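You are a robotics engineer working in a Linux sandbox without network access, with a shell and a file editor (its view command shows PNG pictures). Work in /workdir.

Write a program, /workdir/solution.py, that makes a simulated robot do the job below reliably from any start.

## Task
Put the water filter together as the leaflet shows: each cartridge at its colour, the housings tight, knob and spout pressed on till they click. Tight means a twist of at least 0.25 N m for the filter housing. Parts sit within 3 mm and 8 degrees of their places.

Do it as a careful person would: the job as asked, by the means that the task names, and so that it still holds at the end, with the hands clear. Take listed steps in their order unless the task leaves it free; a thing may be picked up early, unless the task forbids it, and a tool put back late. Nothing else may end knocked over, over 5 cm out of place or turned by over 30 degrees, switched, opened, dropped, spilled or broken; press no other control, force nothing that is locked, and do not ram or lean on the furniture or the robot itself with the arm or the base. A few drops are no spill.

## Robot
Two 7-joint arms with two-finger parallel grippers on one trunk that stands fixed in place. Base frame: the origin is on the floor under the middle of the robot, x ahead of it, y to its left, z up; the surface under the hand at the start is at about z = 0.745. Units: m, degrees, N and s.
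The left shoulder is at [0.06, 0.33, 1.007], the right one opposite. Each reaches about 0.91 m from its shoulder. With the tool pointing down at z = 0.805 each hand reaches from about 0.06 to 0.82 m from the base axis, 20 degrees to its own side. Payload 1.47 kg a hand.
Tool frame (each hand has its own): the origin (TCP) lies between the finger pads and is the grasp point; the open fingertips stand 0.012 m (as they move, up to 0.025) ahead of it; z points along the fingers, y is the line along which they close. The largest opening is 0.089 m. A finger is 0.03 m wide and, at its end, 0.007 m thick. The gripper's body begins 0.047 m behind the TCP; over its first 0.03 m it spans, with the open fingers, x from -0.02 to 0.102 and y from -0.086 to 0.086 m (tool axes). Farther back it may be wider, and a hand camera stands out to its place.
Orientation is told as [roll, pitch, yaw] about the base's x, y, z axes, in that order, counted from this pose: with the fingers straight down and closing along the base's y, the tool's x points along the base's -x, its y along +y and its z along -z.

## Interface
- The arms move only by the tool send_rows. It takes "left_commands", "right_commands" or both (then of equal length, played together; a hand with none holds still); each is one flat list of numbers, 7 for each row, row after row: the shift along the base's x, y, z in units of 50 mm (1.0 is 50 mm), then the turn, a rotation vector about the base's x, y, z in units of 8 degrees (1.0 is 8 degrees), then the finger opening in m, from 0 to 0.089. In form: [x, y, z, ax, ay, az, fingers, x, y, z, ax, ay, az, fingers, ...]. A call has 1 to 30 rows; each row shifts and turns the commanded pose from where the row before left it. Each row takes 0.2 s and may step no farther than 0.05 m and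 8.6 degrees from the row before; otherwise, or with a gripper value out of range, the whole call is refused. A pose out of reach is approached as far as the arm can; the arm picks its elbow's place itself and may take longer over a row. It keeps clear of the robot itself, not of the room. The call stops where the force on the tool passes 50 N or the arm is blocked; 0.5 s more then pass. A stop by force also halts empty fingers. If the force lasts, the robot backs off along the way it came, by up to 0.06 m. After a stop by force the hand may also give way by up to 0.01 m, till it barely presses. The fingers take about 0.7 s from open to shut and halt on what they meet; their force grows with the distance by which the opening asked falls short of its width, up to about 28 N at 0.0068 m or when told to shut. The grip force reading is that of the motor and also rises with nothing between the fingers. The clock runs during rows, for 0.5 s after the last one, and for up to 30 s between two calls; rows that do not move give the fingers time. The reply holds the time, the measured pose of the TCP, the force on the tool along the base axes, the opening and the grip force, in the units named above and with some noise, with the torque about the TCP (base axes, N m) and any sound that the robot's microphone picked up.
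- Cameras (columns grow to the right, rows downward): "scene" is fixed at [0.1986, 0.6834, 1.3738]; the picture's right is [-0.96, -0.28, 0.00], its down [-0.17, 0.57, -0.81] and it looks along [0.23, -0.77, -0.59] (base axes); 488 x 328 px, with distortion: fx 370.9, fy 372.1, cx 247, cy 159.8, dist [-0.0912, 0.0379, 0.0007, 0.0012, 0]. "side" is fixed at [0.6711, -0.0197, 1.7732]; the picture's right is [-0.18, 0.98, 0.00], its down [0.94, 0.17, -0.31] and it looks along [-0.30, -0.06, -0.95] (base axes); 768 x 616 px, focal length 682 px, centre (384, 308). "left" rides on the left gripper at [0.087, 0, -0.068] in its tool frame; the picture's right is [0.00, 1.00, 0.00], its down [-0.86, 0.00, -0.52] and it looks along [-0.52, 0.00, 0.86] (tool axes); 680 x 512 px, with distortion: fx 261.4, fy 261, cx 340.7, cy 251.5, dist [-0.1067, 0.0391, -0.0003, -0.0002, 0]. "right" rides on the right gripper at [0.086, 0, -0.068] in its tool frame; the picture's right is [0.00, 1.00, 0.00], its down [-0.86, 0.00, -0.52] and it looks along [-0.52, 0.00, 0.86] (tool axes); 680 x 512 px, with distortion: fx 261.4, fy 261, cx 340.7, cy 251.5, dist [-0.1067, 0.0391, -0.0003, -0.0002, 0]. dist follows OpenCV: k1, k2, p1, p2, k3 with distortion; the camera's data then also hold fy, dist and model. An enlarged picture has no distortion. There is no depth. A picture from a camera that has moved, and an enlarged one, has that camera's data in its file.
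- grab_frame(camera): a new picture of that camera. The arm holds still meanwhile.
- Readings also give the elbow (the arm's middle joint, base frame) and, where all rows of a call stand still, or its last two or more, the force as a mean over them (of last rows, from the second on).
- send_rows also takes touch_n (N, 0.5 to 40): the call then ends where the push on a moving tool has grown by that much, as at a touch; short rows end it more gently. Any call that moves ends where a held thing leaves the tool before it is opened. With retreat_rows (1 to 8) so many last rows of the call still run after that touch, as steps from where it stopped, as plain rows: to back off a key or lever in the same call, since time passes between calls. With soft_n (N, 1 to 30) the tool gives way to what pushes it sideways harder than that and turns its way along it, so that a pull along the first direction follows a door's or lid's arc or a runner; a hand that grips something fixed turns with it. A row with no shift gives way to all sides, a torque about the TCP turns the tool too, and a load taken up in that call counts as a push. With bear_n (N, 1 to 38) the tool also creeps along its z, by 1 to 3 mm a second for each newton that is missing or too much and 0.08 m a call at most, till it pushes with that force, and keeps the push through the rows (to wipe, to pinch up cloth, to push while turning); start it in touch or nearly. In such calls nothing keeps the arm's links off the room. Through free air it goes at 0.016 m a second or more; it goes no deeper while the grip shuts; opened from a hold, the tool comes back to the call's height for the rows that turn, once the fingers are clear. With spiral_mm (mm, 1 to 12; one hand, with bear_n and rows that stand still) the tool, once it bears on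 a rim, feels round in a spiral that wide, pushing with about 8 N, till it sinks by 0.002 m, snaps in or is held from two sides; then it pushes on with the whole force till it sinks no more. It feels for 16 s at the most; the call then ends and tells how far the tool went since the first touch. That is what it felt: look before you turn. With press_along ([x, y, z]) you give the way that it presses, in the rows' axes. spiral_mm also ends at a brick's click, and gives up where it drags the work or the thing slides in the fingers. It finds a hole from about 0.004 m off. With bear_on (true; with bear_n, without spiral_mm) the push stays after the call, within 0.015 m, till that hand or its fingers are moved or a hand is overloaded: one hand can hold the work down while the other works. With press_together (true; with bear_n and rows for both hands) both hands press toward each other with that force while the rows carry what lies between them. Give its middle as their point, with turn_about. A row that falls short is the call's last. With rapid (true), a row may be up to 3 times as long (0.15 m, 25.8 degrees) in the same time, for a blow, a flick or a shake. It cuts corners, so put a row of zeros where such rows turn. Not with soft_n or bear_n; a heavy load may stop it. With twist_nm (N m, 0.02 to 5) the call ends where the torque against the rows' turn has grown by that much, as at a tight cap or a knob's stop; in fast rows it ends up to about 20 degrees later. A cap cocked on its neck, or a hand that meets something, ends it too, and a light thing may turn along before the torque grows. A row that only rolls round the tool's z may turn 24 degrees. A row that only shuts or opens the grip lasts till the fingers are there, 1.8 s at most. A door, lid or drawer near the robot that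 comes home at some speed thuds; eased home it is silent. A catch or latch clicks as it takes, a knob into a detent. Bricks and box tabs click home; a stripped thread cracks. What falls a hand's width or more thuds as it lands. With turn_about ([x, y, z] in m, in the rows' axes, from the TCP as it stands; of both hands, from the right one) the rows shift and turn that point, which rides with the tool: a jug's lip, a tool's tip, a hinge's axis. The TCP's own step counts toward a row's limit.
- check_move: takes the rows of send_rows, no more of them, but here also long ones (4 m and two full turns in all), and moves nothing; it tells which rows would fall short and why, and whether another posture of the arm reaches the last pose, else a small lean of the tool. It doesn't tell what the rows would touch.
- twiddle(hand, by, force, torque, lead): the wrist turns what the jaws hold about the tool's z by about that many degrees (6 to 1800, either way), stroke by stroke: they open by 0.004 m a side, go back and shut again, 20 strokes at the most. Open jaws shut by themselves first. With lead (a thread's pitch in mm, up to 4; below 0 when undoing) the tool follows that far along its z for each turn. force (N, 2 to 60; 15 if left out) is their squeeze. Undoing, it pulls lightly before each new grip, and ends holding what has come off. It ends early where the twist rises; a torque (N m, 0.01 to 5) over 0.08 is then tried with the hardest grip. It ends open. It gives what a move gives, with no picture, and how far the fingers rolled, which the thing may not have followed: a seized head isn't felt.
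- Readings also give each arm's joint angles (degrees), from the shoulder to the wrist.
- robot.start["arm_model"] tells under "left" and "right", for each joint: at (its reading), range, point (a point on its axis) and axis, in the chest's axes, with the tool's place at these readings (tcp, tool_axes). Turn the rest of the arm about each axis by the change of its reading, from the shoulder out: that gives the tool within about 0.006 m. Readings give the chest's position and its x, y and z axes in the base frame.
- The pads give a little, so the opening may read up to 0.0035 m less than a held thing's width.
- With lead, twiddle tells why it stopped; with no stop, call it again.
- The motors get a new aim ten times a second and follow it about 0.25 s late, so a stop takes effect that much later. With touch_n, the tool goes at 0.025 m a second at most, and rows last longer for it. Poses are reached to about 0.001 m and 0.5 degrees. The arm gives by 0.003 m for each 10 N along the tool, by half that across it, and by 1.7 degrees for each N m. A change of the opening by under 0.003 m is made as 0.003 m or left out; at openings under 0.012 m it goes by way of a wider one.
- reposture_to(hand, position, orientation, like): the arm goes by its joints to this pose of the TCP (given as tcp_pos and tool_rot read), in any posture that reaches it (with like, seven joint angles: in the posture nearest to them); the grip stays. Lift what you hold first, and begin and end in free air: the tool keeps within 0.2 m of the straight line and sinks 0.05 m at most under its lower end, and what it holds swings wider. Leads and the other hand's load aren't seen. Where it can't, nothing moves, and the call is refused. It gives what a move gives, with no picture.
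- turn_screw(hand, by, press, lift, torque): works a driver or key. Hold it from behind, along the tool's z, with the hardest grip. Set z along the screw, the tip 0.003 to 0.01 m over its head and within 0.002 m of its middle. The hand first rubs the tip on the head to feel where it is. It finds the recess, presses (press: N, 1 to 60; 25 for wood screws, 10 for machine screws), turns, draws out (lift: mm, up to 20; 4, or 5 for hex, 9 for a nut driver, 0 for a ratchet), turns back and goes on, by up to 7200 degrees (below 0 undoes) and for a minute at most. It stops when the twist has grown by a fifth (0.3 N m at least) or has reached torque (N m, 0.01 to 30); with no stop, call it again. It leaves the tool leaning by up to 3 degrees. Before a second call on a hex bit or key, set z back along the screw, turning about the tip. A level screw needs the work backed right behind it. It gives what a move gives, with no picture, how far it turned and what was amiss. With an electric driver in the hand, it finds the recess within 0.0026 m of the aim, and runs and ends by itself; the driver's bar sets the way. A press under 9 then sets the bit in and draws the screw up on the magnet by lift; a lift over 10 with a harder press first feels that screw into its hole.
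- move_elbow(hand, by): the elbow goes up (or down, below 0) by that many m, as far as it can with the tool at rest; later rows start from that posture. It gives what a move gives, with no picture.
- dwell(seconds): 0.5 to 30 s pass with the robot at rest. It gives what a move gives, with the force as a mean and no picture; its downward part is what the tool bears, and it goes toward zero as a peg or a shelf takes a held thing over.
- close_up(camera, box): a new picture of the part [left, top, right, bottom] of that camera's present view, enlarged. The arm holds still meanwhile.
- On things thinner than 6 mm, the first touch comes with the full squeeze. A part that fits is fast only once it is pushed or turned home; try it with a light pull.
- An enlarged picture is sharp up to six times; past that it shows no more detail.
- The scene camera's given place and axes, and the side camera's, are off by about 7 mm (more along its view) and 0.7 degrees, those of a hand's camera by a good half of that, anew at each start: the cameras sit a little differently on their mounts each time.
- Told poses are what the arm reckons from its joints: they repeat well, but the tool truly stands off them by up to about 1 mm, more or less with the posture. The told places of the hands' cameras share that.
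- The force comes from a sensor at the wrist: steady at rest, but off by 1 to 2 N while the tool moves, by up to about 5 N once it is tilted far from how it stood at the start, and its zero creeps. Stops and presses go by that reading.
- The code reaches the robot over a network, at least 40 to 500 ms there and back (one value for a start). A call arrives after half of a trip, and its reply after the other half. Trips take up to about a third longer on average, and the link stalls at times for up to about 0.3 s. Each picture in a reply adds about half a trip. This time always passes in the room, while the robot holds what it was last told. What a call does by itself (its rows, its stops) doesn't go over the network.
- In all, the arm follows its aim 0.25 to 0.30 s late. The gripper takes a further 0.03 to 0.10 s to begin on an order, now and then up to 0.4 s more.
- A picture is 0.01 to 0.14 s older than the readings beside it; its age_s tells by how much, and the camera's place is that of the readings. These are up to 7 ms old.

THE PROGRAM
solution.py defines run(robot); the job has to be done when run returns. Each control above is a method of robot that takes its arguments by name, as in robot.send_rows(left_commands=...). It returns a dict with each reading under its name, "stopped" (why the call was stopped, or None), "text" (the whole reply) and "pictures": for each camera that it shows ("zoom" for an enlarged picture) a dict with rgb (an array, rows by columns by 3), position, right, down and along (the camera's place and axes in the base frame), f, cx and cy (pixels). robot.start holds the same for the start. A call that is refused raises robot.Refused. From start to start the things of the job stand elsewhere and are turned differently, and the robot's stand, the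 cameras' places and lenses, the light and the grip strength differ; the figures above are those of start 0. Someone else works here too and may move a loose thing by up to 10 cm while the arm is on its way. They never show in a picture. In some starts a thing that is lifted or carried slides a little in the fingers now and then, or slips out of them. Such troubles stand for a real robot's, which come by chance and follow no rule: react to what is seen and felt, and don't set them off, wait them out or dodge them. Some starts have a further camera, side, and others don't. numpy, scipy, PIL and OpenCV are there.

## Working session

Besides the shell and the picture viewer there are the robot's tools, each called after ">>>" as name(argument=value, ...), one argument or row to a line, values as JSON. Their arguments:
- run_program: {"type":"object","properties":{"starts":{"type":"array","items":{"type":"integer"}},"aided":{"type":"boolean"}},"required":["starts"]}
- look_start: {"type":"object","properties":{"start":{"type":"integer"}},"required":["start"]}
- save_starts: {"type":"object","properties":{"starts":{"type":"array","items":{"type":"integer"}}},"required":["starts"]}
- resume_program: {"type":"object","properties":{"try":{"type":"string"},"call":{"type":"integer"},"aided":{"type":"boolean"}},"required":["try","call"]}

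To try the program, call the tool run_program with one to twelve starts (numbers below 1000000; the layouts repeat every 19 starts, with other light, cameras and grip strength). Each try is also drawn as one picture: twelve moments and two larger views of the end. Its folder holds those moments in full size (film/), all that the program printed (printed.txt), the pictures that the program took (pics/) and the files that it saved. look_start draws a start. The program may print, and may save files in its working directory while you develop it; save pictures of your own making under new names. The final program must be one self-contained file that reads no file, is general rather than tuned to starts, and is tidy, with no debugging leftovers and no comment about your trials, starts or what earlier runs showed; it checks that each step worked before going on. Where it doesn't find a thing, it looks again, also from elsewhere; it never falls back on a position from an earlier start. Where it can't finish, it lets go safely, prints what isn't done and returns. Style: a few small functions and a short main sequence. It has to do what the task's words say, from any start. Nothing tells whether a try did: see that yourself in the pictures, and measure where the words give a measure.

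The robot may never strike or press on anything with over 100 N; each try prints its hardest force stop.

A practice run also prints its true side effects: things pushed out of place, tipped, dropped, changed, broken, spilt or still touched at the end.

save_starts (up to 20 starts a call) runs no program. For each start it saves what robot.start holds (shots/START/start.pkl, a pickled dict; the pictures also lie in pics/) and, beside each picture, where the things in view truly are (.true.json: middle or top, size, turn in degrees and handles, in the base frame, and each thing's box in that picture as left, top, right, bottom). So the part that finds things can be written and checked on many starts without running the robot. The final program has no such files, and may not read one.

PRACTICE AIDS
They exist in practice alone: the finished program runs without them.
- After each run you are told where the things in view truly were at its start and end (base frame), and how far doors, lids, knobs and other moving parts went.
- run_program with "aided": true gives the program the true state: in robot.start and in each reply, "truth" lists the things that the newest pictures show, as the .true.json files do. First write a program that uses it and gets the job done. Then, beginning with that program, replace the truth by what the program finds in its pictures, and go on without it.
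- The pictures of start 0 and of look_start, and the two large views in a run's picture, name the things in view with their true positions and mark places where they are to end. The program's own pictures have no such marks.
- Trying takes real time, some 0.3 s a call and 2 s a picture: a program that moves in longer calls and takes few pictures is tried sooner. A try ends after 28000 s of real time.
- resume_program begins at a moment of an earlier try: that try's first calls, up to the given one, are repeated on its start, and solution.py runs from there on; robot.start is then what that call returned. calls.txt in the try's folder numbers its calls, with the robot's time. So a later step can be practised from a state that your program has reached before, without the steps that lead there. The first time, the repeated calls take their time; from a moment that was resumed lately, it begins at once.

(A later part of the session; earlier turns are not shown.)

```bash
cd /workdir && cat src/d_shape.py src/e_parts.py
```

```text
# ---------------------------------------------------------------- shapes

def circle(radius, z, x=0.0, y=0.0, start=0.0, end=2 * np.pi):
    angles = np.linspace(start, end, int(24 + 1500 * radius))
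    return np.c_[x + radius * np.cos(angles), y + radius * np.sin(angles), z + 0 * angles]


def stroke(*corners, step=0.003):
    """Points along a line through these corners."""
    pieces = [np.linspace(a, b, int(np.linalg.norm(np.subtract(a, b)) / step) + 1, endpoint=False)
              for a, b in zip(corners, corners[1:])]
    return np.vstack(pieces + [corners[-1]])


def rectangle(x, y, z):
    return [stroke((x[i], y[0], z), (x[i], y[1], z)) for i in (0, 1)] + \
           [stroke((x[0], y[i], z), (x[1], y[i], z)) for i in (0, 1)]


def rod(radius, low, high, x=0.0, y=0.0):
    """An upright cylinder, as its two ends and its radius."""
    return x, y, low, x, y, high, radius


def hidden(points, eye, rods):
    """Which points lie behind one of the rods."""
    axes, lengths = unit(rods[:, 3:6] - rods[:, :3]), np.linalg.norm(rods[:, 3:6] - rods[:, :3], axis=1)
    start, way = points[:, None] - rods[:, :3], (eye - points)[:, None]
    height, climb = (start * axes).sum(-1), (way * axes).sum(-1) + 1e-9
    first, last = np.clip(np.sort([(3e-4 - height) / climb, (lengths - 3e-4 - height) / climb], 0), 0, 1)
    start, way = start - height[..., None] * axes, way - climb[..., None] * axes
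    nearest = np.clip(-(start * way).sum(-1) / (way * way).sum(-1), first, last)
    return np.any((first < last) & (np.linalg.norm(start + nearest[..., None] * way, axis=-1) < rods[:, 6] - 3e-4), 1)


def covered(points, eye, deck):
    """Which points lie beside a block and behind it; its top is this rectangle at height zero."""
    crossing = points + (eye - points) * points[:, 2:] / (points[:, 2:] - eye[2])
    low, high = np.transpose(deck)
    inside, through = (np.all((low < place[:, :2]) & (place[:, :2] < high), 1) for place in (points, crossing))
    return (points[:, 2] < 0) & through & ~inside


class Shape:
    """A kind of thing, with the ways it rests and its tilts after a fall.

    It is made of rods, sharp edges (lines), rounded top rims (brims) and maybe a flat top (deck).
    """
    round = True                                       # its turn about its own axis does not matter
    berth = 0.0                                        # the extra room that the hands leave round it
    levels = TABLE, TABLE + 0.011, TABLE + 0.030       # it may rest on the table, the rings' rest or the manifold

    def __init__(self, name, rods, lines, rests, tilts=(), brims=(), deck=None):
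        self.name, self.rods, self.lines, self.rests = name, np.array(rods), lines, rests
        self.brims, self.deck = brims, deck
        self.length = self.rods[:, 5].max()
        self.tumbles = [Pose(R=euler(yaw, tilt)) @ Pose((0, 0, -self.length / 2))
                        for tilt in tilts for yaw in range(0, 360, 18 if tilt % 180 else 360)]

    def foot(self, pose):
        """The height of the lowest point at this pose."""
        return pose(np.vstack(self.lines))[:, 2].min()

    @cached_property
    def cloud(self):
        """Points that fill the rods and their berth."""
        ends, radius = self.rods[:, :6].reshape(-1, 3), self.rods[:, 6].max() + self.berth
        points = grid(*np.c_[ends.min(0) - radius, ends.max(0) + radius], step=0.003)
        return points[hidden(points, points + 1e-6, self.rods + [0, 0, -0.001, 0, 0, 0.001, 0.001 + self.berth])]

    def outline(self, eye):
        """Points and tangents of the edges and of the rods' contours, as seen from `eye`."""
        lines, facing = list(self.lines), np.arctan2(eye[1], eye[0])
        for radius, z in self.brims:      # seen from above, only the far side of a rounded rim makes an edge
            near = np.arccos(min(1, radius / np.hypot(*eye[:2]))) * (eye[2] > z)
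            lines.append(circle(radius, z, start=facing + near, end=facing - near + 2 * np.pi))
        for a, b, radius in zip(self.rods[:, :3], self.rods[:, 3:6], self.rods[:, 6]):
            across = np.cross(unit(b - a), eye - a)
            sine = min(1, radius / np.linalg.norm(across))
            toward, across = np.cross(unit(across), unit(b - a)) * sine, unit(across) * np.sqrt(1 - sine ** 2)
            if sine < 0.8 and np.linalg.norm(b - a) > 0.005:
                lines += [stroke(a, b) + radius * (toward + side * across) for side in (1, -1)]
        return np.vstack([(line[1:] + line[:-1]) / 2 for line in lines]), \
            unit(np.vstack([np.diff(line, axis=0) for line in lines]))


class Crook(Shape):
    """A top-heavy shape that reaches out to one side, and has a stand of its own."""
    round, berth = False, 0.007
    levels = TABLE, TABLE + 0.010, TABLE + 0.030

    def outline(self, eye):
        """The outline with more points the farther out they lie, since those tell the heading."""
        points, tangents = super().outline(eye)
        chosen = np.repeat(np.arange(len(points)), np.maximum(1, points[:, 0] / 0.012).astype(int))[::2]
        return points[chosen], tangents[chosen]


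class Thing:
    """A shape at a pose."""

    def __init__(self, shape, pose):
        self.shape, self.pose, self.support = shape, pose, 0.9      # the support that a good view should give

    @property
    def rods(self):
        rods = self.shape.rods
        return np.c_[self.pose(rods[:, :3]), self.pose(rods[:, 3:6]), rods[:, 6]]

    @property
    def middle(self):
        return self.pose((0, 0, self.shape.length / 2))

    def is_at(self, pose):
        askew = np.linalg.norm(self.pose.R - pose.R, axis=0)[2 * self.shape.round:].max()
        return askew < 0.1 and np.linalg.norm(self.pose.p - pose.p) < 0.0045

    def match(self, view, reach, others=()):
        """Pairs the visible outline with edges in a picture; a list that is empty if too little is in sight."""
        points, tangents = self.shape.outline(self.pose.inverse()(view.camera.p))
        rods = np.vstack([thing.rods for thing in (self, *others)])
        seen = view.sees(self.pose(points)) & ~hidden(self.pose(points), view.camera.p, rods)
        for thing in others:
            if thing.shape.deck:
                seen &= ~covered(*map(thing.pose.inverse(), (self.pose(points), view.camera.p)), thing.shape.deck)
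        if seen.sum() < 12:
            return []
        return [(view, points[seen], *view.edges(self.pose(points[seen]), tangents[seen] @ self.pose.R.T, reach))]

    def adjust(self, matches, frame, spread, tolerance):
        """Brings the outline onto the matched edges; gives the share of it that then lies on them.

        `spread` tells how far the thing may shift along and turn about the axes of `frame`;
        six more numbers tell the same for the camera on its mount.
        """
        if not matches:
            return 0.0
        arm, start, spread = matches[0][0].arm, frame.inverse() @ self.pose, np.r_[spread, np.zeros(6)][:12]
        mount, free = arm.mount, np.eye(12)[spread > 0] * spread

        def misses(steps):
            self.pose, arm.mount = frame.nudged((steps @ free)[:6]) @ start, mount.nudged((steps @ free)[6:])
            return np.concatenate([np.where(found, ((view.project(self.pose(points)) - pixels) * normals).sum(1), 1)
                                   for view, points, pixels, normals, found in matches]) / tolerance

        steps = np.zeros(len(free))
        for _ in range(5):
            miss = misses(steps)
            slopes = np.transpose([(misses(steps + 1e-3 * step) - miss) / 1e-3 for step in np.eye(len(free))])
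            weighted = 0.2 * slopes.T / (1 + miss ** 2)
            steps -= np.linalg.solve(weighted @ slopes + np.eye(len(free)), weighted @ miss + steps)
        return np.mean(np.abs(misses(steps)) < 2)

    def fit(self, views, frame, spread, reach=0.003, others=()):
        """Matches and adjusts from coarse to fine."""
        fine = max(0.0007, 2 * np.linalg.norm(views[0].camera.p - self.pose.p) / views[0].focal[0])
        for reach in np.geomspace(max(reach, fine), fine, 4):
            support = self.adjust(sum((self.match(view, reach, others) for view in views), []), frame, spread, reach / 4)
        return support

    def search(self, views, frame, spread, others=(), starts=(), swing=12):
        """Fits from several starting poses, then from other headings and, while the fit is poor, from jogs."""
        arm, mount = views[0].arm, views[0].arm.mount

        def attempt(pose, reach=0.004):
            self.pose = pose
            support = self.fit(views, frame, spread, reach, others)
            arm.mount = mount
            return support, self.pose

        guess = self.pose
        results = [attempt(pose) for pose in (guess, *starts)] + [attempt(guess, 0.0015)]
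        best, pose = max(results, key=itemgetter(0))
        if not self.shape.round:
            result = max((attempt(Pose(base.p, euler(yaw) @ base.R)) for base in {results[0][1], pose}
                          for yaw in range(-swing, swing + 1, 4)), key=itemgetter(0))
            best, pose = result if result[0] > best + 0.05 else (best, pose)
        for jog in np.random.default_rng(0).normal(size=(40, 6)) * spread[:6]:
            if best < 0.7 and (result := attempt(frame.nudged(jog) @ frame.inverse() @ pose))[0] > best + 0.06:
                best, pose = result
        self.pose = pose
        return best


# ---------------------------------------------------------------- the parts
# A mark is (colours, inside, outside): these colours show at the level points `inside`, and less at `outside`.
# A rest is (the shape's pose, the yaws to try, its marks about that pose's foot).

def disc(z, outer, inner=0.0):
    points = grid((-outer, outer), (-outer, outer), (z, z), step=0.001)
    return points[np.abs(np.hypot(points[:, 0], points[:, 1]) - (outer + inner) / 2) <= (outer - inner) / 2]


def blob(colours, z, radius, hole=0.0):
    return colours, disc(z, radius, hole), disc(z, radius + 0.006, radius)


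def patch(colours, z, x, y, rim=0.006):
    points = grid((x[0] - rim, x[1] + rim), (y[0] - rim, y[1] + rim), (z, z), step=rim / 4)
    inside = np.all((points[:, :2] >= (x[0], y[0])) & (points[:, :2] <= (x[1], y[1])), 1)
    return colours, points[inside], points[~inside]


def trail(colours, line, radius, z=0.0):
    points = grid(*np.c_[line.min(0) - 3 * radius, line.max(0) + 3 * radius][:2], (z, z), step=0.002)
    gap = cKDTree(line).query(points)[0]
    return colours, points[gap < radius], points[(radius < gap) & (gap < 2.5 * radius)]


def upright(z, *marks, yaws=(0,)):
    return Pose((0, 0, z)), yaws, marks


def lying(length, radius, *marks):
    return [(Pose((-length / 2, 0, TABLE + radius), euler(pitch=90)), range(yaw, yaw + 180, 6), marks) for yaw in (0, 180)]


def on_edge(colours, radius, tilt):
    hoop = circle(radius, 0) @ euler(pitch=tilt).T
    top = hoop[:, 2].max()
    return Pose((0, 0, TABLE + top + 0.002), euler(pitch=tilt)), range(0, 360, 15), \
        [trail(colours, hoop, 0.003, share * top) for share in (0.3, 0.9)]


def cartridge(name, side, top):
    return Shape(name, [rod(0.017, 0, 0.095)], [circle(radius, z) for radius in (0.017, 0.0079) for z in (0, 0.095)],
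                 [upright(TABLE, blob(top, 0.095, 0.017), blob(side, 0.05, 0.017), blob(side, 0.01, 0.017)),
                  lying(0.095, 0.017, patch(top, 0.003, (-0.047, 0.047), (-0.017, 0.017)))[0]])


PALE = "white grey"
BOSSES, KNOB_PIN, SPOUT_PIN = ((0, 0.085), (0, 0), (0, -0.085)), (-0.026, -0.163), (0.024, -0.163)
DECK = (-0.05, 0.05), (-0.195, 0.125)
POSTS = [(0.0195, 0, 0.0117, *boss) for boss in BOSSES] + [(0.006, 0.0117, 0.0282, *boss) for boss in BOSSES] + \
        [(0.004, 0, 0.0102, *KNOB_PIN), (0.005, 0, 0.014, *SPOUT_PIN)]
MANIFOLD = Shape(
    "manifold", [rod(*post) for post in POSTS],
    [circle(radius, top, x, y) for radius, _, top, x, y in POSTS] +
    [line for _, y in BOSSES for line in rectangle((-0.044, -0.030), (y - 0.025, y + 0.025), 0)],
    [upright(TABLE + 0.030, patch(PALE, 0, *DECK),
             ("blue glass", *(np.vstack([points + (*boss, 0) for boss in BOSSES]) for points in blob("", 0.024, 0.007)[1:])),
             yaws=range(-90, 90, 2))], deck=DECK)
RING = Shape("ring", [rod(0.0275, 0, 0.004)], [circle(0.0275, 0), circle(0.0275, 0.004), circle(0.0215, 0.004)],
             [upright(z, blob("red", 0.002, 0.0275, 0.0215), ("red", disc(0.002, 0.0275, 0.0215), disc(0.002, 0.018)))
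              for z in Shape.levels] + [on_edge("red", 0.0245, tilt) for tilt in (45, 75)], tilts=(0, 12, 24, 45, 65, 85))
CARTRIDGES = {"white": cartridge("sediment cartridge", PALE, PALE),
              "black": cartridge("carbon cartridge", "black", "black grey"),
              "orange": cartridge("ceramic cartridge", "orange", "orange tan")}
STOPPER = Shape("stopper", [rod(0.006, 0, 0.007), rod(0.0192, 0.007, 0.0097), rod(0.007, 0.0097, 0.0233)],
                [circle(0.006, 0.0005), circle(0.006, 0.007), circle(0.0192, 0.007), circle(0.0192, 0.0097),
                 circle(0.017, 0.0123), circle(0.007, 0.0123), circle(0.007, 0.0233)],
                [upright(z, blob("blue", 0.01, 0.019)) for z in Shape.levels[::2]], tilts=(0, 29, 135, 180))
HOUSING = Shape("housing", [rod(0.0272, 0, 0.0126), rod(0.0244, 0.0126, 0.1382)],
                [circle(0.0272, 0), circle(0.0272, 0.0126), circle(0.0245, 0.1226)],
                [upright(TABLE, blob(PALE, 0.138, 0.0245), blob("glass", 0.07, 0.024), blob("glass " + PALE, 0.008, 0.027)),
                 *lying(0.14, 0.026, patch("glass", 0, (-0.056, 0.05), (-0.023, 0.023)),
                        patch(PALE, 0.012, (0.052, 0.07), (-0.022, 0.022)),
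                        patch(PALE, 0.012, (-0.07, -0.058), (-0.024, 0.024)))], brims=[(0.0246, 0.1382)])
KNOB = Shape("knob", [rod(0.013, 0, 0.018)], [circle(0.0045, 0), circle(0.013, 0), circle(0.013, 0.018), circle(0.011, 0.02)],
             [upright(z, blob("green", 0.012, 0.013)) for z in Shape.levels[::2]], tilts=(0, 45, 90, 135, 180))
PIPE = [(0, 0, 0.025)] + [(0.03 - 0.03 * np.cos(a), 0, 0.124 + 0.03 * np.sin(a)) for a in np.linspace(0, np.pi, 9)] + \
       [(0.06, 0, 0.117)]
FLAT = [Pose((0, 0, 0), euler(roll=roll)) @ Pose((-0.02, 0, -0.077)) for roll in (90, -90)]
SPOUT = Crook("spout", [rod(0.0106, 0, 0.025)] + [(*a, *b, 0.006) for a, b in zip(PIPE, PIPE[1:])],
              [circle(0.0106, 0), circle(0.0106, 0.025), circle(0.006, 0.117, 0.06)],
              [(Pose((0, 0, TABLE + 0.010), euler(pitch=2)), range(yaw, yaw + 30, 3),
                [patch(PALE, -0.005, (-0.029, 0.056), (-0.033, 0.033))]) for yaw in range(0, 360, 30)] +
              [(pose + (TABLE + 0.007) * UP, range(0, 360, 4), [trail(PALE + " black", pose(stroke((0, 0, 0), *PIPE)), 0.006)])
               for pose in FLAT])
BOARD = [(0, -0.21, 0), (0.19, -0.21, 0.265), (0.19, 0.21, 0.265), (0, 0.21, 0)]
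LEAFLET = Shape("leaflet", [rod(0.001, 0, 0.001)], [stroke(BOARD[i - 1], BOARD[i], step=0.01) for i in (0, 1, 3)],
                [upright(TABLE, (PALE, grid((0, 0.14), (-0.21, 0.21), (0, 0), step=0.004), np.vstack(
                    [grid(x, y, (0, 0), step=0.004) for x, y in (((-0.012, 0), (-0.21, 0.21)), ((0, 0.02), (0.21, 0.25)),
                                                                 ((0, 0.02), (-0.25, -0.21)))])), yaws=range(-30, 30, 2))])


def plane(views, colours, xs, ys, z):
    """A map of how much these colours show at a level plane, as a mean over the views."""
    points = np.dstack(np.meshgrid(xs, ys, z, indexing="ij"))
    seen = [view.sees(points) for view in views]
    shares = [view.sample(sum(view.shares[name] for name in colours.split()), view.project(points)) for view in views]
    return np.float32(np.sum(np.multiply(seen, shares), 0) / np.maximum(np.sum(seen, 0), 1))


def scan(views, shape, low, high, step, count=1, apart=0.025):
    """The best matches of a shape's marks between two corners, as (score, thing), best first."""
    found = []
    for rest, yaws, marks in shape.rests:
        rim = int(max(np.hypot(*points[:, :2].T).max() for _, _, points in marks) / step) + 2
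        xs, ys = (np.arange(low[i] - rim * step, high[i] + rim * step, step) for i in (0, 1))
        scores, bins = 1, (np.arange(-rim, rim + 2) - 0.5) * step
        for colours, *sides in marks:
            picture = plane(views, colours, xs, ys, rest.p[2] + sides[0][0, 2])
            kernels = [np.subtract(*(np.histogram2d(*(side @ euler(yaw).T)[:, :2].T, bins)[0] / len(side) for side in sides))
                       for yaw in yaws]
            scores *= np.clip([cv2.filter2D(picture, -1, kernel)[rim:-rim, rim:-rim] for kernel in kernels], 0.01, 1)
        best = scores.max(0) ** (1 / len(marks))
        for _ in range(count):
            i, j = np.unravel_index(best.argmax(), best.shape)
            pose = Pose((xs[i + rim], ys[j + rim], 0), euler(yaws[scores[:, i, j].argmax()])) @ rest
            found.append((best[i, j], Thing(shape, pose)))
            cv2.circle(best, (j, i), int(apart / step), -1, -1)
    return sorted(found, key=lambda pair: -pair[0])
```

```bash
cd /workdir && cat src/f_bench.py src/g_plan.py
```

```text
# ---------------------------------------------------------------- the bench

KIT = {RING: 3, STOPPER: 3, HOUSING: 3, KNOB: 1, SPOUT: 1, **{shape: 1 for shape in list(CARTRIDGES.values())[::-1]}}
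ON_TABLE = (0.003, 0.003, 0, 0, 0, 0.05)                  # how a thing on the table may differ from a first guess
FREE = (0.004, 0.004, 0.004, 0.1, 0.1, 0.1, 0.001)        # the same for one that may have fallen


def likely(views, candidates):
    """Fits the candidates of a scan to the edges in the views; gives them as (support, thing), best first."""
    ranked = [(score, thing.fit(views, Pose(thing.middle), ON_TABLE, 0.005), thing)
              for score, thing in candidates if score > 0.15]
    return [(support, thing) for _, support, thing in sorted(ranked, key=lambda r: -r[0] * r[1] ** 2)]


def leaflet_clouds(views, low):
    """Points on each leaflet that leans at the back of the table."""
    board = grid((0, 1), (-0.21, 0.21), step=0.015) @ [np.subtract(BOARD[1], BOARD[0]), (0, 1, 0)]
    for score, leaflet in scan(views, LEAFLET, low, (0.93, 0.75), 0.004, 2, apart=0.35):
        if score > 0.55:
            leaflet.fit(views, leaflet.pose, (0.005, 0.01, 0, 0, 0, 0.03), reach=0.015)
            yield leaflet.pose(board)


def gaps(thing, other):
    """How far the points that fill a thing are from another."""
    return cKDTree(other.pose(other.shape.cloud)).query(thing.pose(thing.shape.cloud))[0]


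def overlaps(thing, others):
    """Whether one of the others takes up the same room."""
    return any(np.mean(gaps(thing, other) < 0.003) > 0.08 for other in others)


def repeats(thing, others):
    """Whether one of the others is the same thing."""
    return any(other.shape is thing.shape and np.linalg.norm(other.middle - thing.middle) < 0.02 for other in others)


def tops(cloud, reach, points):
    """The greatest height of a cloud within reach of each of these points, as seen from above."""
    cells, wanted = (tuple(np.clip(place[:, :2] / 0.005 + 250, 0, 499).astype(int).T) for place in (cloud, points))
    chart, size = np.full((500, 500), TABLE), 2 * round(reach / 0.005) + 1
    np.maximum.at(chart, cells, cloud[:, 2])
    return cv2.dilate(np.float32(chart), cv2.getStructuringElement(cv2.MORPH_ELLIPSE, (size, size)))[wanted]


@cache
def gripper_cloud(opening):
    """Points that fill the gripper, its camera and the wrist, in the tool frame."""
    tip, half = fingertip(opening), opening / 2
    finger = np.vstack([grid((-0.015, 0.015), (half, half + 0.007), (tip - 0.009, tip), step=0.006),
                        grid((-0.015, 0.015), (half, half + 0.013), (tip - 0.039, tip - 0.009), step=0.008),
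                        stroke((0, half + 0.020, tip - 0.040), (0, half + 0.046, -0.062), step=0.006),
                        grid((-0.007, 0.007), (half + 0.030, half + 0.046), (-0.080, -0.060), step=0.008)])
    body = grid((-0.037, 0.037), (-0.051, 0.051), (-0.156, -0.046), step=0.015)
    body[:, 0] *= np.interp(body[:, 2], (-0.156, -0.046), (1, 0.68))
    return np.vstack([finger, finger * [1, -1, 1], body,
                      grid((-0.056, -0.03), (-0.018, 0.018), (-0.12, -0.08), step=0.014),
                      grid((0.073, 0.108), (-0.013, 0.013), (-0.097, -0.064), step=0.013),
                      stroke((0.09, 0, -0.097), (0.04, 0, -0.15), step=0.01),
                      *(circle(0.05, z)[::4] for z in np.arange(-0.29, -0.15, 0.02))])


class Bench:
    """The table with all that is on it, and the two arms that work there."""

    def __init__(self, robot):
        self.arms = Arm(robot, "left"), Arm(robot, "right")
        self.manifold, self.loose, self.fitted = None, [], []
        self.corner, self.wall, self.clutter = None, -0.35, np.zeros((0, 3))

    def survey(self, attempt):
        """Pictures of the whole table, from three places with each hand; other places at each attempt."""
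        views, shift = [], 0.01 * attempt * euler(150 * attempt)[0]
        for arm in self.arms:
            self.rise(arm)
            arm.grip(0.012)
        for x, y, apart, z, yaw, pitch in ((0.60, 0, 0.20, 1.09, 180, 15), (0.54, 0.24, 0.28, 1.09, 180, 15),
                                           (0.40, 0, 0.17, 1.11, 20, 0)):
            for arm in sorted(self.arms, key=lambda arm: arm.side * (arm.pose.p[1] - y)):
                arm.swing(Pose((x, y + arm.side * apart, z), tool_axes(arm.side * yaw, pitch)) + shift)
                arm.go(arm.pose)
            views += [arm.look(1) for arm in self.arms]
        return views

    def find_edges(self, views):
        """Finds the table's front edge and the wall beside its right edge."""
        xs, ys = np.arange(0.2, 1.0, 0.004), np.arange(-0.7, 0.7, 0.004)
        cloth = plane(views, "table", xs, ys, TABLE) > 0.4
        self.corner = np.array([xs[np.argmax(cloth.mean(1) > 0.2)], ys[np.argmax(cloth.mean(0) > 0.2)]])
        self.wall = self.corner[1] - 0.03

    def missing(self, shape):
        return KIT[shape] - sum(thing.shape is shape for thing in self.others())

    def in_reach(self, thing):
        return any(np.hypot(*(thing.middle - arm.shoulder)[:2]) < 0.81 for arm in self.arms)

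    def take_stock(self, views, wanted=None):
        """Finds the parts that are not fitted yet and what else is there; looks closely at the wanted kind and the spout."""
        self.find_edges(views)
        doubtful, visited, self.loose = [thing for thing in self.loose if thing.shape in (wanted, SPOUT)], [], []
        for shape in filter(self.missing, KIT):
            found = scan(views, shape, self.corner, (0.88, 0.55), 0.003, KIT[shape] + 3)
            for support, thing in likely(views, [pair for pair in found if self.in_reach(pair[1])]):
                if shape in (wanted, SPOUT):
                    doubtful.append(thing)
                elif self.missing(shape) and support > 0.35 and not overlaps(thing, self.loose + self.fitted):
                    self.loose.append(thing)
        for thing in doubtful:
            if self.missing(thing.shape) and len(visited) < 8 and not repeats(thing, self.others() + visited):
                visited.append(Thing(thing.shape, thing.pose))
                if self.examine(thing) and not repeats(thing, self.others()):
                    self.loose.append(thing)
        self.map_clutter(views)

    def map_clutter(self, views):
        """Notes whatever else is in the way: what all views show to stand on the table, and the leaflets."""
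        xs, ys = np.arange(self.corner[0] + 0.012, 1.0, 0.004), np.arange(self.corner[1] + 0.012, 0.7, 0.004)
        known = cKDTree(np.vstack([thing.pose(thing.shape.cloud) for thing in self.others()]))
        clouds, filled = [], np.ones((len(xs), len(ys)), bool)
        for z in TABLE + np.arange(0.008, 0.2, 0.008):
            colours = "black red orange tan brown blue" + " white grey" * int(z < TABLE + 0.01)
            filled = (plane(views, colours, xs, ys, z) > 0.8) & (cv2.dilate(np.uint8(filled), None) > 0)
            points = np.dstack(np.meshgrid(xs, ys, z, indexing="ij"))
            filled[filled] = known.query(points[filled], distance_upper_bound=0.012)[0] > 1
            clouds.append(points[filled])
        self.clutter = np.vstack([*clouds, self.manifold.pose(grid(*DECK, (-0.028, 0), step=0.005)),
                                  *leaflet_clouds(views, (self.manifold.pose.p[0] + 0.07, ys[0]))])

    def others(self, *apart):
        return [thing for thing in (self.manifold, *self.loose, *self.fitted) if thing not in apart]

    def obstacles(self, *apart):
        """Points that fill everything on the table but these things."""
        return np.vstack([self.clutter] + [thing.pose(thing.shape.cloud) for thing in self.others(*apart)])

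    def skyline(self, points):
        """How high things stand near each of these points; a part that is loose on the table may have been moved."""
        movable = [thing.pose(thing.shape.cloud) for thing in self.loose if thing.shape.round]
        return np.max([tops(self.obstacles(), 0.02, points)] + [tops(cloud, 0.11, points) for cloud in movable], 0)

    def way_up(self, arm, pose, load=None):
        """The poses that lead from this one to where the arm can swing freely with its load."""
        load, way = load or arm.held, [pose]
        while way[-1].p[2] < max(1.05, 0.97 + (load.shape.length if load else 0)):
            pose = way[-1] + 0.025 * UP
            while arm.stretch(pose) > REACH:
                pose += 0.004 * unit((arm.shoulder - pose.p) * [1, 1, 0])
            way.append(pose)
        return way + [way[-1] + (0, max(0, self.wall + 0.17 - way[-1].p[1]), 0)]

    def rise(self, arm):
        way = self.way_up(arm, arm.pose)
        if np.linalg.norm(way[-1].p - way[0].p) > 0.01:
            arm.go(*way[1:])

    def travel(self, arm, pose):
        """Goes to a pose by way of the free air above the table, feeling for anything in the way down."""
        self.rise(arm)
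        way = self.way_up(arm, pose)
        arm.swing(way[-1])
        arm.go(*way[-2::-1], touch_n=10)
        arm.expect(pose)

    def forget_clicks(self):
        for arm in self.arms:
            arm.clicks = 0

    def partner(self, arm):
        return self.arms[arm is self.arms[0]]

    def parking(self, arm):
        return Pose((0.28, 0.42 if arm.side > 0 else self.wall + 0.18, 1.12), tool_axes(arm.side * 70))

    def make_room(self, worker):
        """Parks the other arm out of the way."""
        arm = self.partner(worker)
        if np.linalg.norm(arm.pose.p - self.parking(arm).p) > 0.02:
            self.travel(arm, self.parking(arm))

    def look_round(self, point, zoom):
        """Two enlarged views of a point from well above it, from either side."""
        arm, views = self.arms[int(point[1] < 0)], []
        self.make_room(arm)
        for yaw in (55, -55):
            R = tool_axes(heading(point - arm.shoulder) + yaw)
            pose = self.way_up(arm, Pose(point + 0.13 * R[:, 0], R))[-1]
            camera = pose @ arm.mount
            self.travel(arm, Pose(pose.p, turn(np.cross(camera.axis, unit(point - camera.p))) @ R))
            arm.go(arm.pose)
            views.append(arm.look(zoom))
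        return views

    def examine(self, thing):
        """Finds from close views how a part truly lies, upright or not; tells whether it is there."""
        shape, middle, top = thing.shape, thing.middle, thing.pose(thing.shape.cloud)[:, 2].max()
        views = self.look_round(np.r_[middle[:2], top], 4 if shape.length < 0.05 else 2.5)
        found = [seen for _, seen in scan(views, shape, middle - 0.03, middle + 0.03, 0.002)]
        starts = [seen.pose for seen in found] + [tumble + (*seen.middle[:2], shape.foot(seen.pose) - shape.foot(tumble))
                                                  for seen in found[:3] for tumble in shape.tumbles]
        thing.support = thing.search(views, Pose(found[0].middle), FREE, self.others(thing), starts, swing=180)
        gap = min(shape.foot(thing.pose) - shape.levels, key=abs)
        if -0.008 < gap < 0.003:
            thing.pose += -gap * UP
        return thing.support > 0.52

    def calibrate(self, arm):
        """Finds how the camera truly sits on the hand, from views of the manifold all round."""
        self.make_room(arm)
        views, matches = [], []
        for yaw, aside, height in ((45, 0, 0.19), (135, 0.11, 0.25), (225, 0, 0.19), (315, 0.11, 0.21)):
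            middle = self.manifold.pose((0, arm.side * aside - 0.01, 0))
            R = tool_axes(heading(middle - arm.shoulder) + arm.side * yaw)
            arm.swing(self.way_up(arm, Pose(middle + 0.03 * R[:, 0] + height * UP, R))[-1])
            arm.go(arm.pose + (middle[2] + height - arm.pose.p[2]) * UP)
            views.append(arm.look())
            _, seen = scan(views[-1:], MANIFOLD, self.manifold.pose.p - 0.02, self.manifold.pose.p + 0.02, 0.002)[0]
            seen.fit(views[-1:], seen.pose, (0.005, 0.005, 0.005, 0.005, 0.005, 0.03), 0.005, self.loose)
            matches += seen.match(views[-1], 0.001, self.loose)
            self.rise(arm)
        spread = (0.005, 0.005, 0, 0, 0, 0.03, 0.005, 0.005, 0.005, 0.008, 0.008, 0.008)
        for tolerance in (0.01, 0.003, 0.001):
            self.manifold.adjust(matches, self.manifold.pose, spread, tolerance)
        if self.manifold.fit(views, self.manifold.pose, spread, 0.001, self.loose) < 0.4:
            raise Trouble(f"the {arm.name} camera does not show the manifold clearly")
        arm.doubt = 0.003


# ---------------------------------------------------------------- choosing grasps

class Grip:
    """A way to hold a shape: a point on it, at or `depth` behind the fingertips, and their gap when shut and when open.

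    A part can go straight to its seat only in a `fitting` grip; any other is a stopgap.
    """

    def __init__(self, point, width, opening, lean=0, spin=0, roll=0, aside=0.0, depth=0.0, stopgap=False):
        way = np.sign(np.cos(np.radians(lean)))
        slant = 0 if depth else way * np.sin(np.radians(lean))
        tips = Pose((-0.02 * slant, aside, fingertip(width) - depth), tool_axes(spin, lean, roll).T)
        self.width, self.opening, self.fitting = width, opening, abs(lean) < 45 and not stopgap
        self.hold = tips @ Pose(-0.007 * way * abs(slant) * UP - point)      # the shape's pose on the tool


LEANS, SIDEWAYS = (0, -12, 12, -24, 24), (90, -90, 75, -75, 105, -105)
GRIPS = {RING: [Grip((0, 0, 0.0003), 0.011, 0.020, aside=0.0216), Grip((0, 0, 0.0003), 0.053, 0.068, stopgap=True)] +
               [Grip((0, -0.0245 * side, 0.002), 0.004, 0.014, roll=90 * side, depth=0.0045, stopgap=True) for side in (1, -1)],
         STOPPER: [Grip((0, 0, 0.0145), 0.014, 0.034, lean) for lean in LEANS] +
                  [Grip((0, 0, 0.006), 0.012, 0.030, lean) for lean in (180, 168, -168)] +
                  [Grip((0, 0, 0.008), 0.038, 0.054, lean, depth=0.005) for lean in (155, -155, 130, -130, 105, -105)],
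         HOUSING: [Grip((0, 0, 0.117), 0.049, 0.068, lean) for lean in LEANS] +
                  [Grip((0, 0, 0.062), 0.048, 0.064, lean, depth=0.008) for lean in SIDEWAYS],
         KNOB: [Grip((0, 0, z), 0.026, 0.044, lean) for z in (0.005, 0.011) for lean in LEANS] +
               [Grip((0, 0, 0.007), 0.026, 0.044, 180 + lean) for lean in LEANS] +
               [Grip((0, 0, -0.008), 0.026, 0.044, lean, depth=0.006) for lean in (90, -90)],
         SPOUT: [Grip((0.03, 0, 0.103), 0.072, 0.089, lean, spin) for lean in LEANS for spin in (90, 270)] +
                [Grip((0, 0, z), width, 0.040, lean, spin, depth=0.005) for z, width in ((0.055, 0.012), (0.0125, 0.021))
                 for lean in (90, -90) for spin in (90, 270)],
         **{shape: [Grip((0, 0, 0.065), 0.034, 0.054, lean) for lean in LEANS] +
                   [Grip((0, 0, z), 0.034, 0.050, lean, depth=0.007) for z in (0.037, 0.012) for lean in SIDEWAYS]
            for shape in CARTRIDGES.values()}}
PUSHES = {KNOB: [Grip((0, 0, 0.02), 0, 0)],
          SPOUT: [Grip((0.03, 0, 0.16), 0, 0, 0, spin) for spin in range(0, 360, 45)]}


def standoff(thing, hold):
    """How far the tool has to draw back to be clear of a thing and have it in view."""
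    return 0.06 - hold(thing.shape.cloud)[:, 2].min()


def stance(bench, arm, thing, hold, opening, obstacles, lift=0.03):
    """The cost of having a thing in this hold where it is, and the best twist about the thing's axis for that."""
    options, back, parked = [], standoff(thing, hold), bench.parking(bench.partner(arm))
    for spin in range(0, 360, 10) if thing.shape.round else (0,):
        pose = thing.pose @ Pose(R=euler(spin)) @ hold.inverse()
        tilt, stretch = angle(pose.axis, -UP), max(map(arm.stretch, (pose, pose.back(back), pose + lift * UP)))
        if tilt < (62 if pose.p[2] < 1 else 100) and stretch < REACH and np.hypot(*(pose.p - parked.p)[:2]) > 0.21:
            strain = tilt / 15 + max(0, stretch - 0.58) / 0.03 + abs(arm.bearings(pose)[1]) / 120
            options.append((strain + pose.R[2, 1] * hold.p[1] / 0.003, spin, pose))      # a tilted ring by its high side
    best, hand = (np.inf, None), gripper_cloud(opening)
    for cost, spin, pose in sorted(options, key=itemgetter(0)):
        if cost < best[0]:
            way, floor = bench.way_up(arm, pose, thing), pose(hand)[:, 2].min()
            points = np.vstack([place(hand) for place in (*way[:7:2], pose.back(back / 2), pose.back(back))] +
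                               [(place @ hold)(thing.shape.cloud[::9]) for place in way[1:]
                                if np.linalg.norm((place.p - pose.p)[:2]) > 0.003])
            near = obstacles[(obstacles[:, 2] > floor - 0.001) & (np.linalg.norm(obstacles - pose.p, axis=1) < 0.35)]
            gap = min(0.025, points[:, 1].min() - bench.wall, cKDTree(near).query(points, distance_upper_bound=0.03)[0].min())
            cost += (0.025 - gap) / 0.004
            if cost < best[0] and gap > 0.001 and floor > TABLE:
                low, high = arm.posture(pose), arm.posture(way[-1])
                if low is not None and high is not None and np.abs(low - high).max() < 1.5:
                    best = cost, Pose(R=euler(spin))
    return best


def choose(bench, things, grips, arms, seat=None, more=()):
    """The best thing, arm, grip and tool pose in the thing's frame; if it can be, one that also serves at the seat.

    An arm that has been to a thing before without success is less welcome.
    """
    options = []
    for thing in things:
        obstacles = np.vstack([bench.obstacles(thing), *more])
        for arm, grip in product(arms, grips):
            cost, twist = stance(bench, arm, thing, grip.hold, grip.opening, obstacles)
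            cost += 0.2 * grips.index(grip) + 3 * sum(np.linalg.norm(thing.middle - visit) < 0.02 for visit in arm.visits)
            if twist and cost < min([option[0] for option in options] + [np.inf]):
                if seat:
                    cost += min(20, seat.stance(bench, arm, grip, grip.hold, thing)[0]) if grip.fitting else 20
                options.append((cost, thing, arm, grip, twist @ grip.hold.inverse()))
    if not options:
        raise Blocked("no hand can get at it")
    return min(options, key=itemgetter(0))[1:]


class Seat:
    """Where a shape is let go: at `offset` from `base`, after going down over it by `depth`; it then sinks by `drop`."""

    def __init__(self, shape, base, offset, depth, drop=0.0, yaw=0):
        self.shape, self.base, self.offset = shape, base, Pose(offset, euler(yaw))
        self.hover, self.drop = depth + 0.02, drop
        self.part = Thing(shape, self.pose)

    @property
    def pose(self):
        return self.base.pose @ self.offset

    def holds(self, thing):
        """Whether this thing rests in the seat."""
        return thing.shape is self.shape and thing.is_at(self.pose + -self.drop * UP)

    def stance(self, bench, arm, grip, hold, *apart):
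        obstacles = bench.obstacles(self.base, *apart)
        return stance(bench, arm, Thing(self.shape, self.pose), hold, grip.opening, obstacles, self.hover)
```

```bash
cd /workdir && cat src/h_work.py src/i_main.py
```

```text
# ---------------------------------------------------------------- handling

IN_HAND = (0.002, 0.001, 0.002, 0.01, 0.04, 0.02)      # how a held thing may differ from a first guess
LEVEL = (0.002, 0.002, 0, 0, 0, 0.002)                 # the same for a thing whose height is known


def approach(bench, arm, thing, grasp, opening):
    """Brings the hand to where it has a thing in view and can go straight in to the grasp."""
    arm.visits.append(thing.middle)
    bench.make_room(arm)
    arm.grip(opening)
    bench.travel(arm, (thing.pose @ grasp).back(standoff(thing, grasp.inverse())))


def find_again(bench, arm, thing):
    """Makes sure from close by that a thing lies as expected, and corrects its pose."""
    before, span = thing.pose, thing.shape.length * np.hypot(*thing.pose.axis[:2])
    view = arm.look(2 if span < 0.1 else 1)
    support = thing.search([view], Pose(thing.middle), ON_TABLE, bench.others(thing))
    if support < 0.6 * thing.support or np.linalg.norm(thing.pose.p - before.p) > 0.015:
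        thing.pose = before
        raise Trouble("it is not where it was")


def close_in(arm, thing, grasp):
    """Goes straight in to a grasp, feeling for anything in the way."""
    pose = thing.pose @ grasp
    arm.settle(pose.back(standoff(thing, grasp.inverse()) - 0.02))
    if not arm.move(pose.back(0.005), touch_n=5):
        arm.move(pose, step=0.002, touch_n=5)
    if np.linalg.norm(pose.p - arm.pose.p) > 0.003:
        raise Trouble("the fingers met something on the way in")


def seize(arm, thing, grip, grasp):
    close_in(arm, thing, grasp)
    if abs(arm.grip(0) - grip.width) > 0.004:
        arm.grip(grip.opening)
        raise Trouble("the fingers did not close on it")
    arm.held, arm.hold, arm.style, arm.origin = thing, arm.pose.inverse() @ thing.pose, grip, thing.pose


def let_go(arm):
    """Opens the fingers and draws back; gives the thing that was held."""
    thing, arm.held = arm.held, None
    thing.pose = arm.pose @ arm.hold
    arm.grip(np.clip(arm.style.width * 1.45, 0.014, arm.style.opening))
    arm.go(arm.pose.back(standoff(thing, arm.hold)), step=0.015)
    return thing


def pick_up(bench, things, seat=None):
    """Picks up the handiest of these things; gives the arm that holds it."""
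    thing, arm, grip, grasp = choose(bench, things, GRIPS[things[0].shape], bench.arms, seat)
    approach(bench, arm, thing, grasp, grip.opening)
    find_again(bench, arm, thing)
    seize(arm, thing, grip, grasp)
    bench.loose.remove(thing)
    return arm


def take(bench, seat):
    """Picks up a part for a seat, after moving another part out of its way if need be."""
    things = [thing for thing in bench.loose if thing.shape is seat.shape]
    if not things:
        raise Trouble("it is not in sight")
    things = [thing for thing in things if gaps(thing, seat.part).min() < 0.015] or things      # one in the way goes first
    with suppress(Blocked):
        return pick_up(bench, things, seat)
    others = [thing for thing in bench.loose if thing not in things and gaps(thing, things[0]).min() < 0.08]
    for neighbour in sorted(others, key=lambda thing: gaps(thing, things[0]).min())[:1]:
        if bench.examine(neighbour):
            set_down(bench, pick_up(bench, [neighbour]))
    return pick_up(bench, things, seat)


def meeting(bench, giver, taker):
    """Where to hold a part out so that both hands lean alike."""
    shape, options = giver.held.shape, []
    pitch = angle(giver.hold.axis, -UP) / 2
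    for yaw, spin in product((90, 70, 110), (0,) if shape.round else range(0, 360, 90)):
        axes = euler(taker.side * yaw, pitch) @ euler(spin)
        thing = Thing(shape, Pose((0.42, 0.09 - 0.04 * taker.side, 1.07), axes) @ Pose((0, 0, -shape.length / 2)))
        cost, twist = stance(bench, giver, thing, giver.hold, giver.style.opening, bench.obstacles())
        options.append((cost + abs(yaw - 90) / 20, thing.pose @ (twist or Pose())))
    return min(options, key=itemgetter(0))[1]


def hand_over(bench, giver, seat):
    """Holds out a part that was not upright, for the other hand to take it by its top; gives that arm."""
    taker, thing = bench.partner(giver), giver.held
    thing.pose = meeting(bench, giver, taker)
    offer = thing.pose @ giver.hold.inverse()
    hand = [offer(gripper_cloud(opening)) for opening in (giver.style.width, giver.style.opening)]
    _, _, grip, grasp = choose(bench, [thing], [grip for grip in GRIPS[thing.shape] if grip.fitting], [taker], seat, hand)
    bench.travel(giver, offer)
    taker.grip(grip.opening)
    taker.swing((thing.pose @ grasp).back(0.18))
    taker.go((thing.pose @ grasp).back(standoff(thing, grip.hold)))
    if thing.search([taker.look()], Pose(offer.p), (0.003,) * 3 + (0.04,) * 3) < 0.3:
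        raise Trouble("it does not sit in the fingers as it should")
    seize(taker, thing, grip, grasp)
    let_go(giver)
    return taker


def low_way(bench, arm, start, goal):
    """The two ends of a level way for the held part that just clears everything; None if there is no low one."""
    turning = Rotation.from_matrix(goal.R @ start.R.T).as_rotvec()
    way = [Pose((start.p + share * (goal.p - start.p)) * [1, 1, 0], turn(share * turning) @ start.R)
           for share in np.linspace(0, 1, 25)]
    load = np.vstack([gripper_cloud(arm.style.width), arm.hold(arm.held.shape.cloud[::9])])
    swept = np.vstack([pose(load) for pose in way])
    height = max(start.p[2], goal.p[2], np.max(bench.skyline(swept) + 0.015 - swept[:, 2]))
    postures = [arm.posture(pose + height * UP) for pose in way[::4]]
    if height > 1 or swept[:, 1].min() < bench.wall + 0.02 or any(joints is None for joints in postures):
        return None
    return (way[0] + height * UP, way[-1] + height * UP) if np.abs(np.diff(postures, axis=0)).max() < 0.8 else None


def carry(bench, arm, goal):
    """Takes the held part to a pose, and lifts it no higher than need be."""
    if way := low_way(bench, arm, arm.pose, goal):
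        arm.go(way[0])
        arm.go(way[1], goal, touch_n=10)
    if np.linalg.norm(goal.p - arm.pose.p) > 0.004:
        bench.travel(arm, goal)


def line_up(bench, arm, seat, twist):
    """Hovers over a seat and lines the held part up with it by sight; gives the tool's pose at the seat."""
    part = arm.held
    for _ in range(4):
        view, part.pose, base = arm.look(), arm.pose @ arm.hold, Thing(seat.base.shape, seat.base.pose)
        if part.search([view], arm.pose, IN_HAND) < 0.45:
            raise Trouble("it does not sit in the fingers as it should")
        if base.fit([view], Pose(seat.pose.p), LEVEL, others=bench.others(seat.base) + [part]) < 0.4:
            if base.shape is not MANIFOLD:
                raise Trouble(f"the {base.shape.name} does not show clearly")
            base = seat.base      # it is fixed, and only hidden by the part
        arm.hold = arm.pose.inverse() @ part.pose
        goal = base.pose @ seat.offset @ twist @ arm.hold.inverse()
        arm.settle(goal + seat.hover * UP)
        if np.linalg.norm(arm.pose.p - view.tool.p) < 0.0015:
            break
    return goal


def lower(arm, goal):
    """Pushes the held part down into its seat, feeling round for the way in if it stays on a rim."""
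    for feel in ({}, {}, dict(spiral_mm=4), dict(spiral_mm=6)):
        arm.move(arm.pose + min(0, goal.p[2] - arm.pose.p[2]) * UP, step=0.002, touch_n=4)
        arm.send([np.zeros(6)] * 10, bear_n=15, press_along=[0, 0, -1], **feel)
        if abs(arm.read("opening") - arm.style.width) > 0.004:
            raise Trouble("it has left the fingers")
        if arm.pose.p[2] < goal.p[2] + 0.002:
            return
    if arm.pose.p[2] > goal.p[2] + 0.0055:      # a part that is nearly in would drag its seat up with it
        raise Trouble("it does not go into its seat")


def catch_thread(arm, goal):
    """Sets a housing down on its boss and slides it round there till the start of the thread holds it from two sides."""
    if arm.move(goal + 0.004 * UP, step=0.002, touch_n=4):
        lower(arm, goal)
    spiral = [0.004 * share * euler(860 * share)[0] - 0.0005 * UP for share in np.sqrt(np.linspace(0, 1, 29))]
    for _ in range(3):
        arm.move(arm.pose + (goal.p[2] - 0.008 - arm.pose.p[2]) * UP, step=0.001, touch_n=3)
        start = arm.pose
        held = arm.send([np.r_[slide, 0, 0, 0] for slide in np.diff(spiral, axis=0, prepend=0)], touch_n=4)
        if arm.move(arm.pose + 0.0045 * euler(heading(start.p - arm.pose.p))[:, 0], step=0.001, touch_n=4) and held:
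            return
    raise Trouble("its thread does not catch")


def check_seated(bench, arm, part, pose):
    """Makes sure by sight that a part has come to rest at this pose."""
    part.pose = pose
    support = part.search([arm.look()], pose, ON_TABLE, bench.others(part))
    if support < 0.4 or not part.is_at(pose):
        part.pose = pose
        raise Trouble("it does not sit in its place")


def put(bench, arm, seat):
    """Brings the held part to its seat and lets go of it there."""
    bench.make_room(arm)
    _, twist = seat.stance(bench, arm, arm.style, arm.hold)
    if not twist:
        raise Trouble("this hand does not reach its place")
    carry(bench, arm, seat.pose @ twist @ arm.hold.inverse() + seat.hover * UP)
    goal = line_up(bench, arm, seat, twist)
    if seat.drop:
        arm.move(goal, step=0.002, touch_n=3)
    elif seat.shape is HOUSING:
        catch_thread(arm, goal)
    else:
        lower(arm, goal)
    bench.loose.append(arm.held)
    check_seated(bench, arm, let_go(arm), seat.pose + -seat.drop * UP)


def set_down(bench, arm):
    """Stands the held part on a free spot, or else puts it back, or else lowers it onto a free spot as it hangs.

    A ring that is held by its faces is let go aslant, so that it falls flat.
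    """
    part, obstacles = arm.held, bench.obstacles()
    spots = grid((bench.corner[0] + 0.08, 0.64), (bench.wall + 0.15, 0.33), (TABLE, TABLE), step=0.03)
    room = np.minimum(cKDTree(obstacles[:, :2]).query(spots[:, :2])[0], 0.11) - 0.02 * np.abs(spots[:, 1])
    spots = spots[np.argsort(-room)[:6]]
    goal = Pose(spots[0] + arm.hold(part.shape.cloud)[:, 2].max() * UP, tool_axes())
    aslant = [Pose(spot + 0.016 * UP, euler(yaw, 35)) for yaw in (0, 60, -60) for spot in spots if part.shape is RING]
    for pose in [Pose(spot) for spot in spots if part.shape.round] + aslant + [arm.origin]:
        _, twist = stance(bench, arm, Thing(part.shape, pose), arm.hold, arm.style.opening, obstacles)
        if twist:
            goal = pose @ twist @ arm.hold.inverse()
            break
    bench.make_room(arm)
    bench.travel(arm, bench.way_up(arm, goal)[-1])
    with suppress(Trouble):      # it is let go wherever it touches down
        bench.travel(arm, goal + 0.04 * UP)
        if part.shape is RING:
            arm.move(goal, step=0.002, touch_n=3)
        else:
            lower(arm, goal)
    bench.loose.append(let_go(arm))


def regrip(bench, arm, seat):
    """Gets a part that was not upright into a grip from its top; gives the arm that then holds it."""
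    part = arm.held
    if part.shape is not RING:
        return hand_over(bench, arm, seat)
    set_down(bench, arm)      # a ring is too small for two hands
    if not bench.examine(part):
        raise Trouble("it is not where it was let go")
    return pick_up(bench, [part], seat)


def touch_top(arm, pose):
    """Feels for the top of a part with the shut fingertips; gives how far it stands above this pose of the tool."""
    arm.grip(0)
    arm.settle(pose + 0.012 * UP)
    arm.move(pose + -0.004 * UP, step=0.001, touch_n=3)
    return arm.pose.p[2] - pose.p[2]


def screw(bench, seat):
    """Screws a housing that stands on its boss down till it is tight."""
    housing, home = seat.part, seat.pose + -0.0088 * UP
    _, arm, grip, grasp = choose(bench, [housing], GRIPS[HOUSING][:1], bench.arms)
    approach(bench, arm, housing, grasp, grip.opening)
    check_seated(bench, arm, housing, Pose((*home.p[:2], housing.pose.p[2]), housing.pose.R))
    housing.pose.p = (housing.pose.p + (*home.p[:2], housing.pose.p[2])) / 2
    close_in(arm, housing, grasp)
    for _ in range(3):
        if "torque" in str(arm.call("twiddle", hand=arm.name, by=1440, force=25, torque=0.4, lead=3)):
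            break
    else:
        raise Trouble("it does not get tight")
    housing.pose.p[2] = home.p[2]
    arm.grip(grip.opening)
    arm.go(arm.pose.back(standoff(housing, grip.hold)))
    excess = touch_top(arm, Pose(home((0, 0, 0.141 + fingertip(0))), arm.pose.R))
    arm.go(arm.pose + 0.03 * UP)
    if abs(excess) > 0.002:
        raise Trouble("it is tight, but not all the way down")


def press(bench, seat, part):
    """Pushes a part home with the shut fingertips, toward its foot and harder and harder, till it clicks."""
    _, arm, _, grasp = choose(bench, [part], PUSHES[part.shape], bench.arms)
    approach(bench, arm, part, grasp, 0)
    check_seated(bench, arm, part, seat.pose)
    above, pose, tare = arm.pose, part.pose @ grasp, arm.read("wrist_force")
    line, shift = unit(pose.back(-fingertip(0)).p - part.pose.p), np.zeros(3)
    touch_top(arm, pose)
    while not arm.clicks and arm.pose.p[2] > pose.p[2] - 0.006:
        push = arm.read("wrist_force") - tare
        if np.linalg.norm(push) > 46:
            break
        step = 3e-4 * (push - (push @ line) * line) - 0.0012 * line
        if arm.send([np.r_[step, 0, 0, 0], np.zeros(6)]):
            break
        shift += step
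    if not arm.state["stopped"]:
        arm.send([np.r_[-shift / 4, 0, 0, 0]] * 4)
    arm.go(above)
    if not arm.clicks:
        raise Trouble("it does not click")
    check_seated(bench, arm, part, seat.pose)


# ---------------------------------------------------------------- the job

def read_labels(views, manifold):
    """The colours of the labels beside the three bosses."""
    labels = [manifold.pose(grid((-0.040, -0.034), (y - 0.018, y + 0.018), (0, 0), step=0.003)) for _, y in BOSSES]

    def amount(colour, points):
        return sum(np.sum(view.sample(view.shares[colour], view.project(points)[None]) * view.sees(points)) for view in views)
    return max(permutations(CARTRIDGES), key=lambda colours: sum(map(amount, colours, labels)))


def prepare(bench, attempt):
    """Finds everything; gives the seats in the order of the leaflet."""
    views = bench.survey(attempt)
    bench.find_edges(views)
    bench.manifold = manifold = scan(views, MANIFOLD, bench.corner, (0.75, 0.3), 0.003)[0][1]
    for arm in bench.arms:
        bench.calibrate(arm)
    bench.take_stock(views)
    cartridges = [Seat(CARTRIDGES[colour], manifold, (*boss, 0.012), 0.018)
                  for boss, colour in zip(BOSSES, read_labels(views, manifold))]
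    return [*(Seat(RING, manifold, (*boss, 0.0232), 0.008, drop=0.0232) for boss in BOSSES), *cartridges,
            *(Seat(STOPPER, seat.part, (0, 0, 0.088), 0.007) for seat in cartridges),
            *(Seat(HOUSING, manifold, (*boss, 0.0128), 0.113) for boss in BOSSES),
            Seat(KNOB, manifold, (*KNOB_PIN, 0), 0.012), Seat(SPOUT, manifold, (*SPOUT_PIN, 0), 0.016, yaw=-90)]


def install(bench, attempt, seat):
    """Brings a part to its seat, unless one is there already, and makes it fast."""
    if attempt:
        bench.take_stock(bench.survey(attempt), seat.shape)
    if seat.part not in bench.fitted:
        if not any(map(seat.holds, bench.loose)):
            arm = take(bench, seat)
            bench.forget_clicks()
            put(bench, arm if arm.style.fitting else regrip(bench, arm, seat), seat)
        placed = min(bench.loose, key=lambda thing: not seat.holds(thing))
        if seat.shape in PUSHES and not any(arm.clicks for arm in bench.arms):
            press(bench, seat, placed)
        seat.part.pose = placed.pose
        bench.loose.remove(placed)
        bench.fitted.append(seat.part)
    if seat.shape is HOUSING:
        screw(bench, seat)


def clear_hands(bench):
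    """Lets go of whatever is held, safely, and lifts both hands away."""
    for arm in sorted(bench.arms, key=lambda arm: arm.held is not None):
        if arm.held and arm.grip(0) > arm.style.width / 2:
            set_down(bench, arm)
        arm.held = None
        if arm.pose.axis[2] > -0.85:
            arm.go(arm.pose.back(0.08))
        bench.rise(arm)


def insist(bench, name, step, *arguments):
    """Does a step; after trouble, frees the hands and tries again."""
    for attempt in range(7):
        try:
            if attempt:
                clear_hands(bench)
            return step(bench, attempt, *arguments)
        except Trouble as trouble:
            print(f"Trouble with the {name}: {trouble}")
    raise Trouble(f"the {name} and all that comes after it")


def run(robot):
    bench = Bench(robot)
    try:
        for seat in insist(bench, "first look", prepare):
            bench.forget_clicks()
            insist(bench, seat.shape.name, install, seat)
    except Trouble as trouble:
        print("Not done:", trouble)
    for _ in range(3):
        with suppress(Trouble):
            return clear_hands(bench)
```

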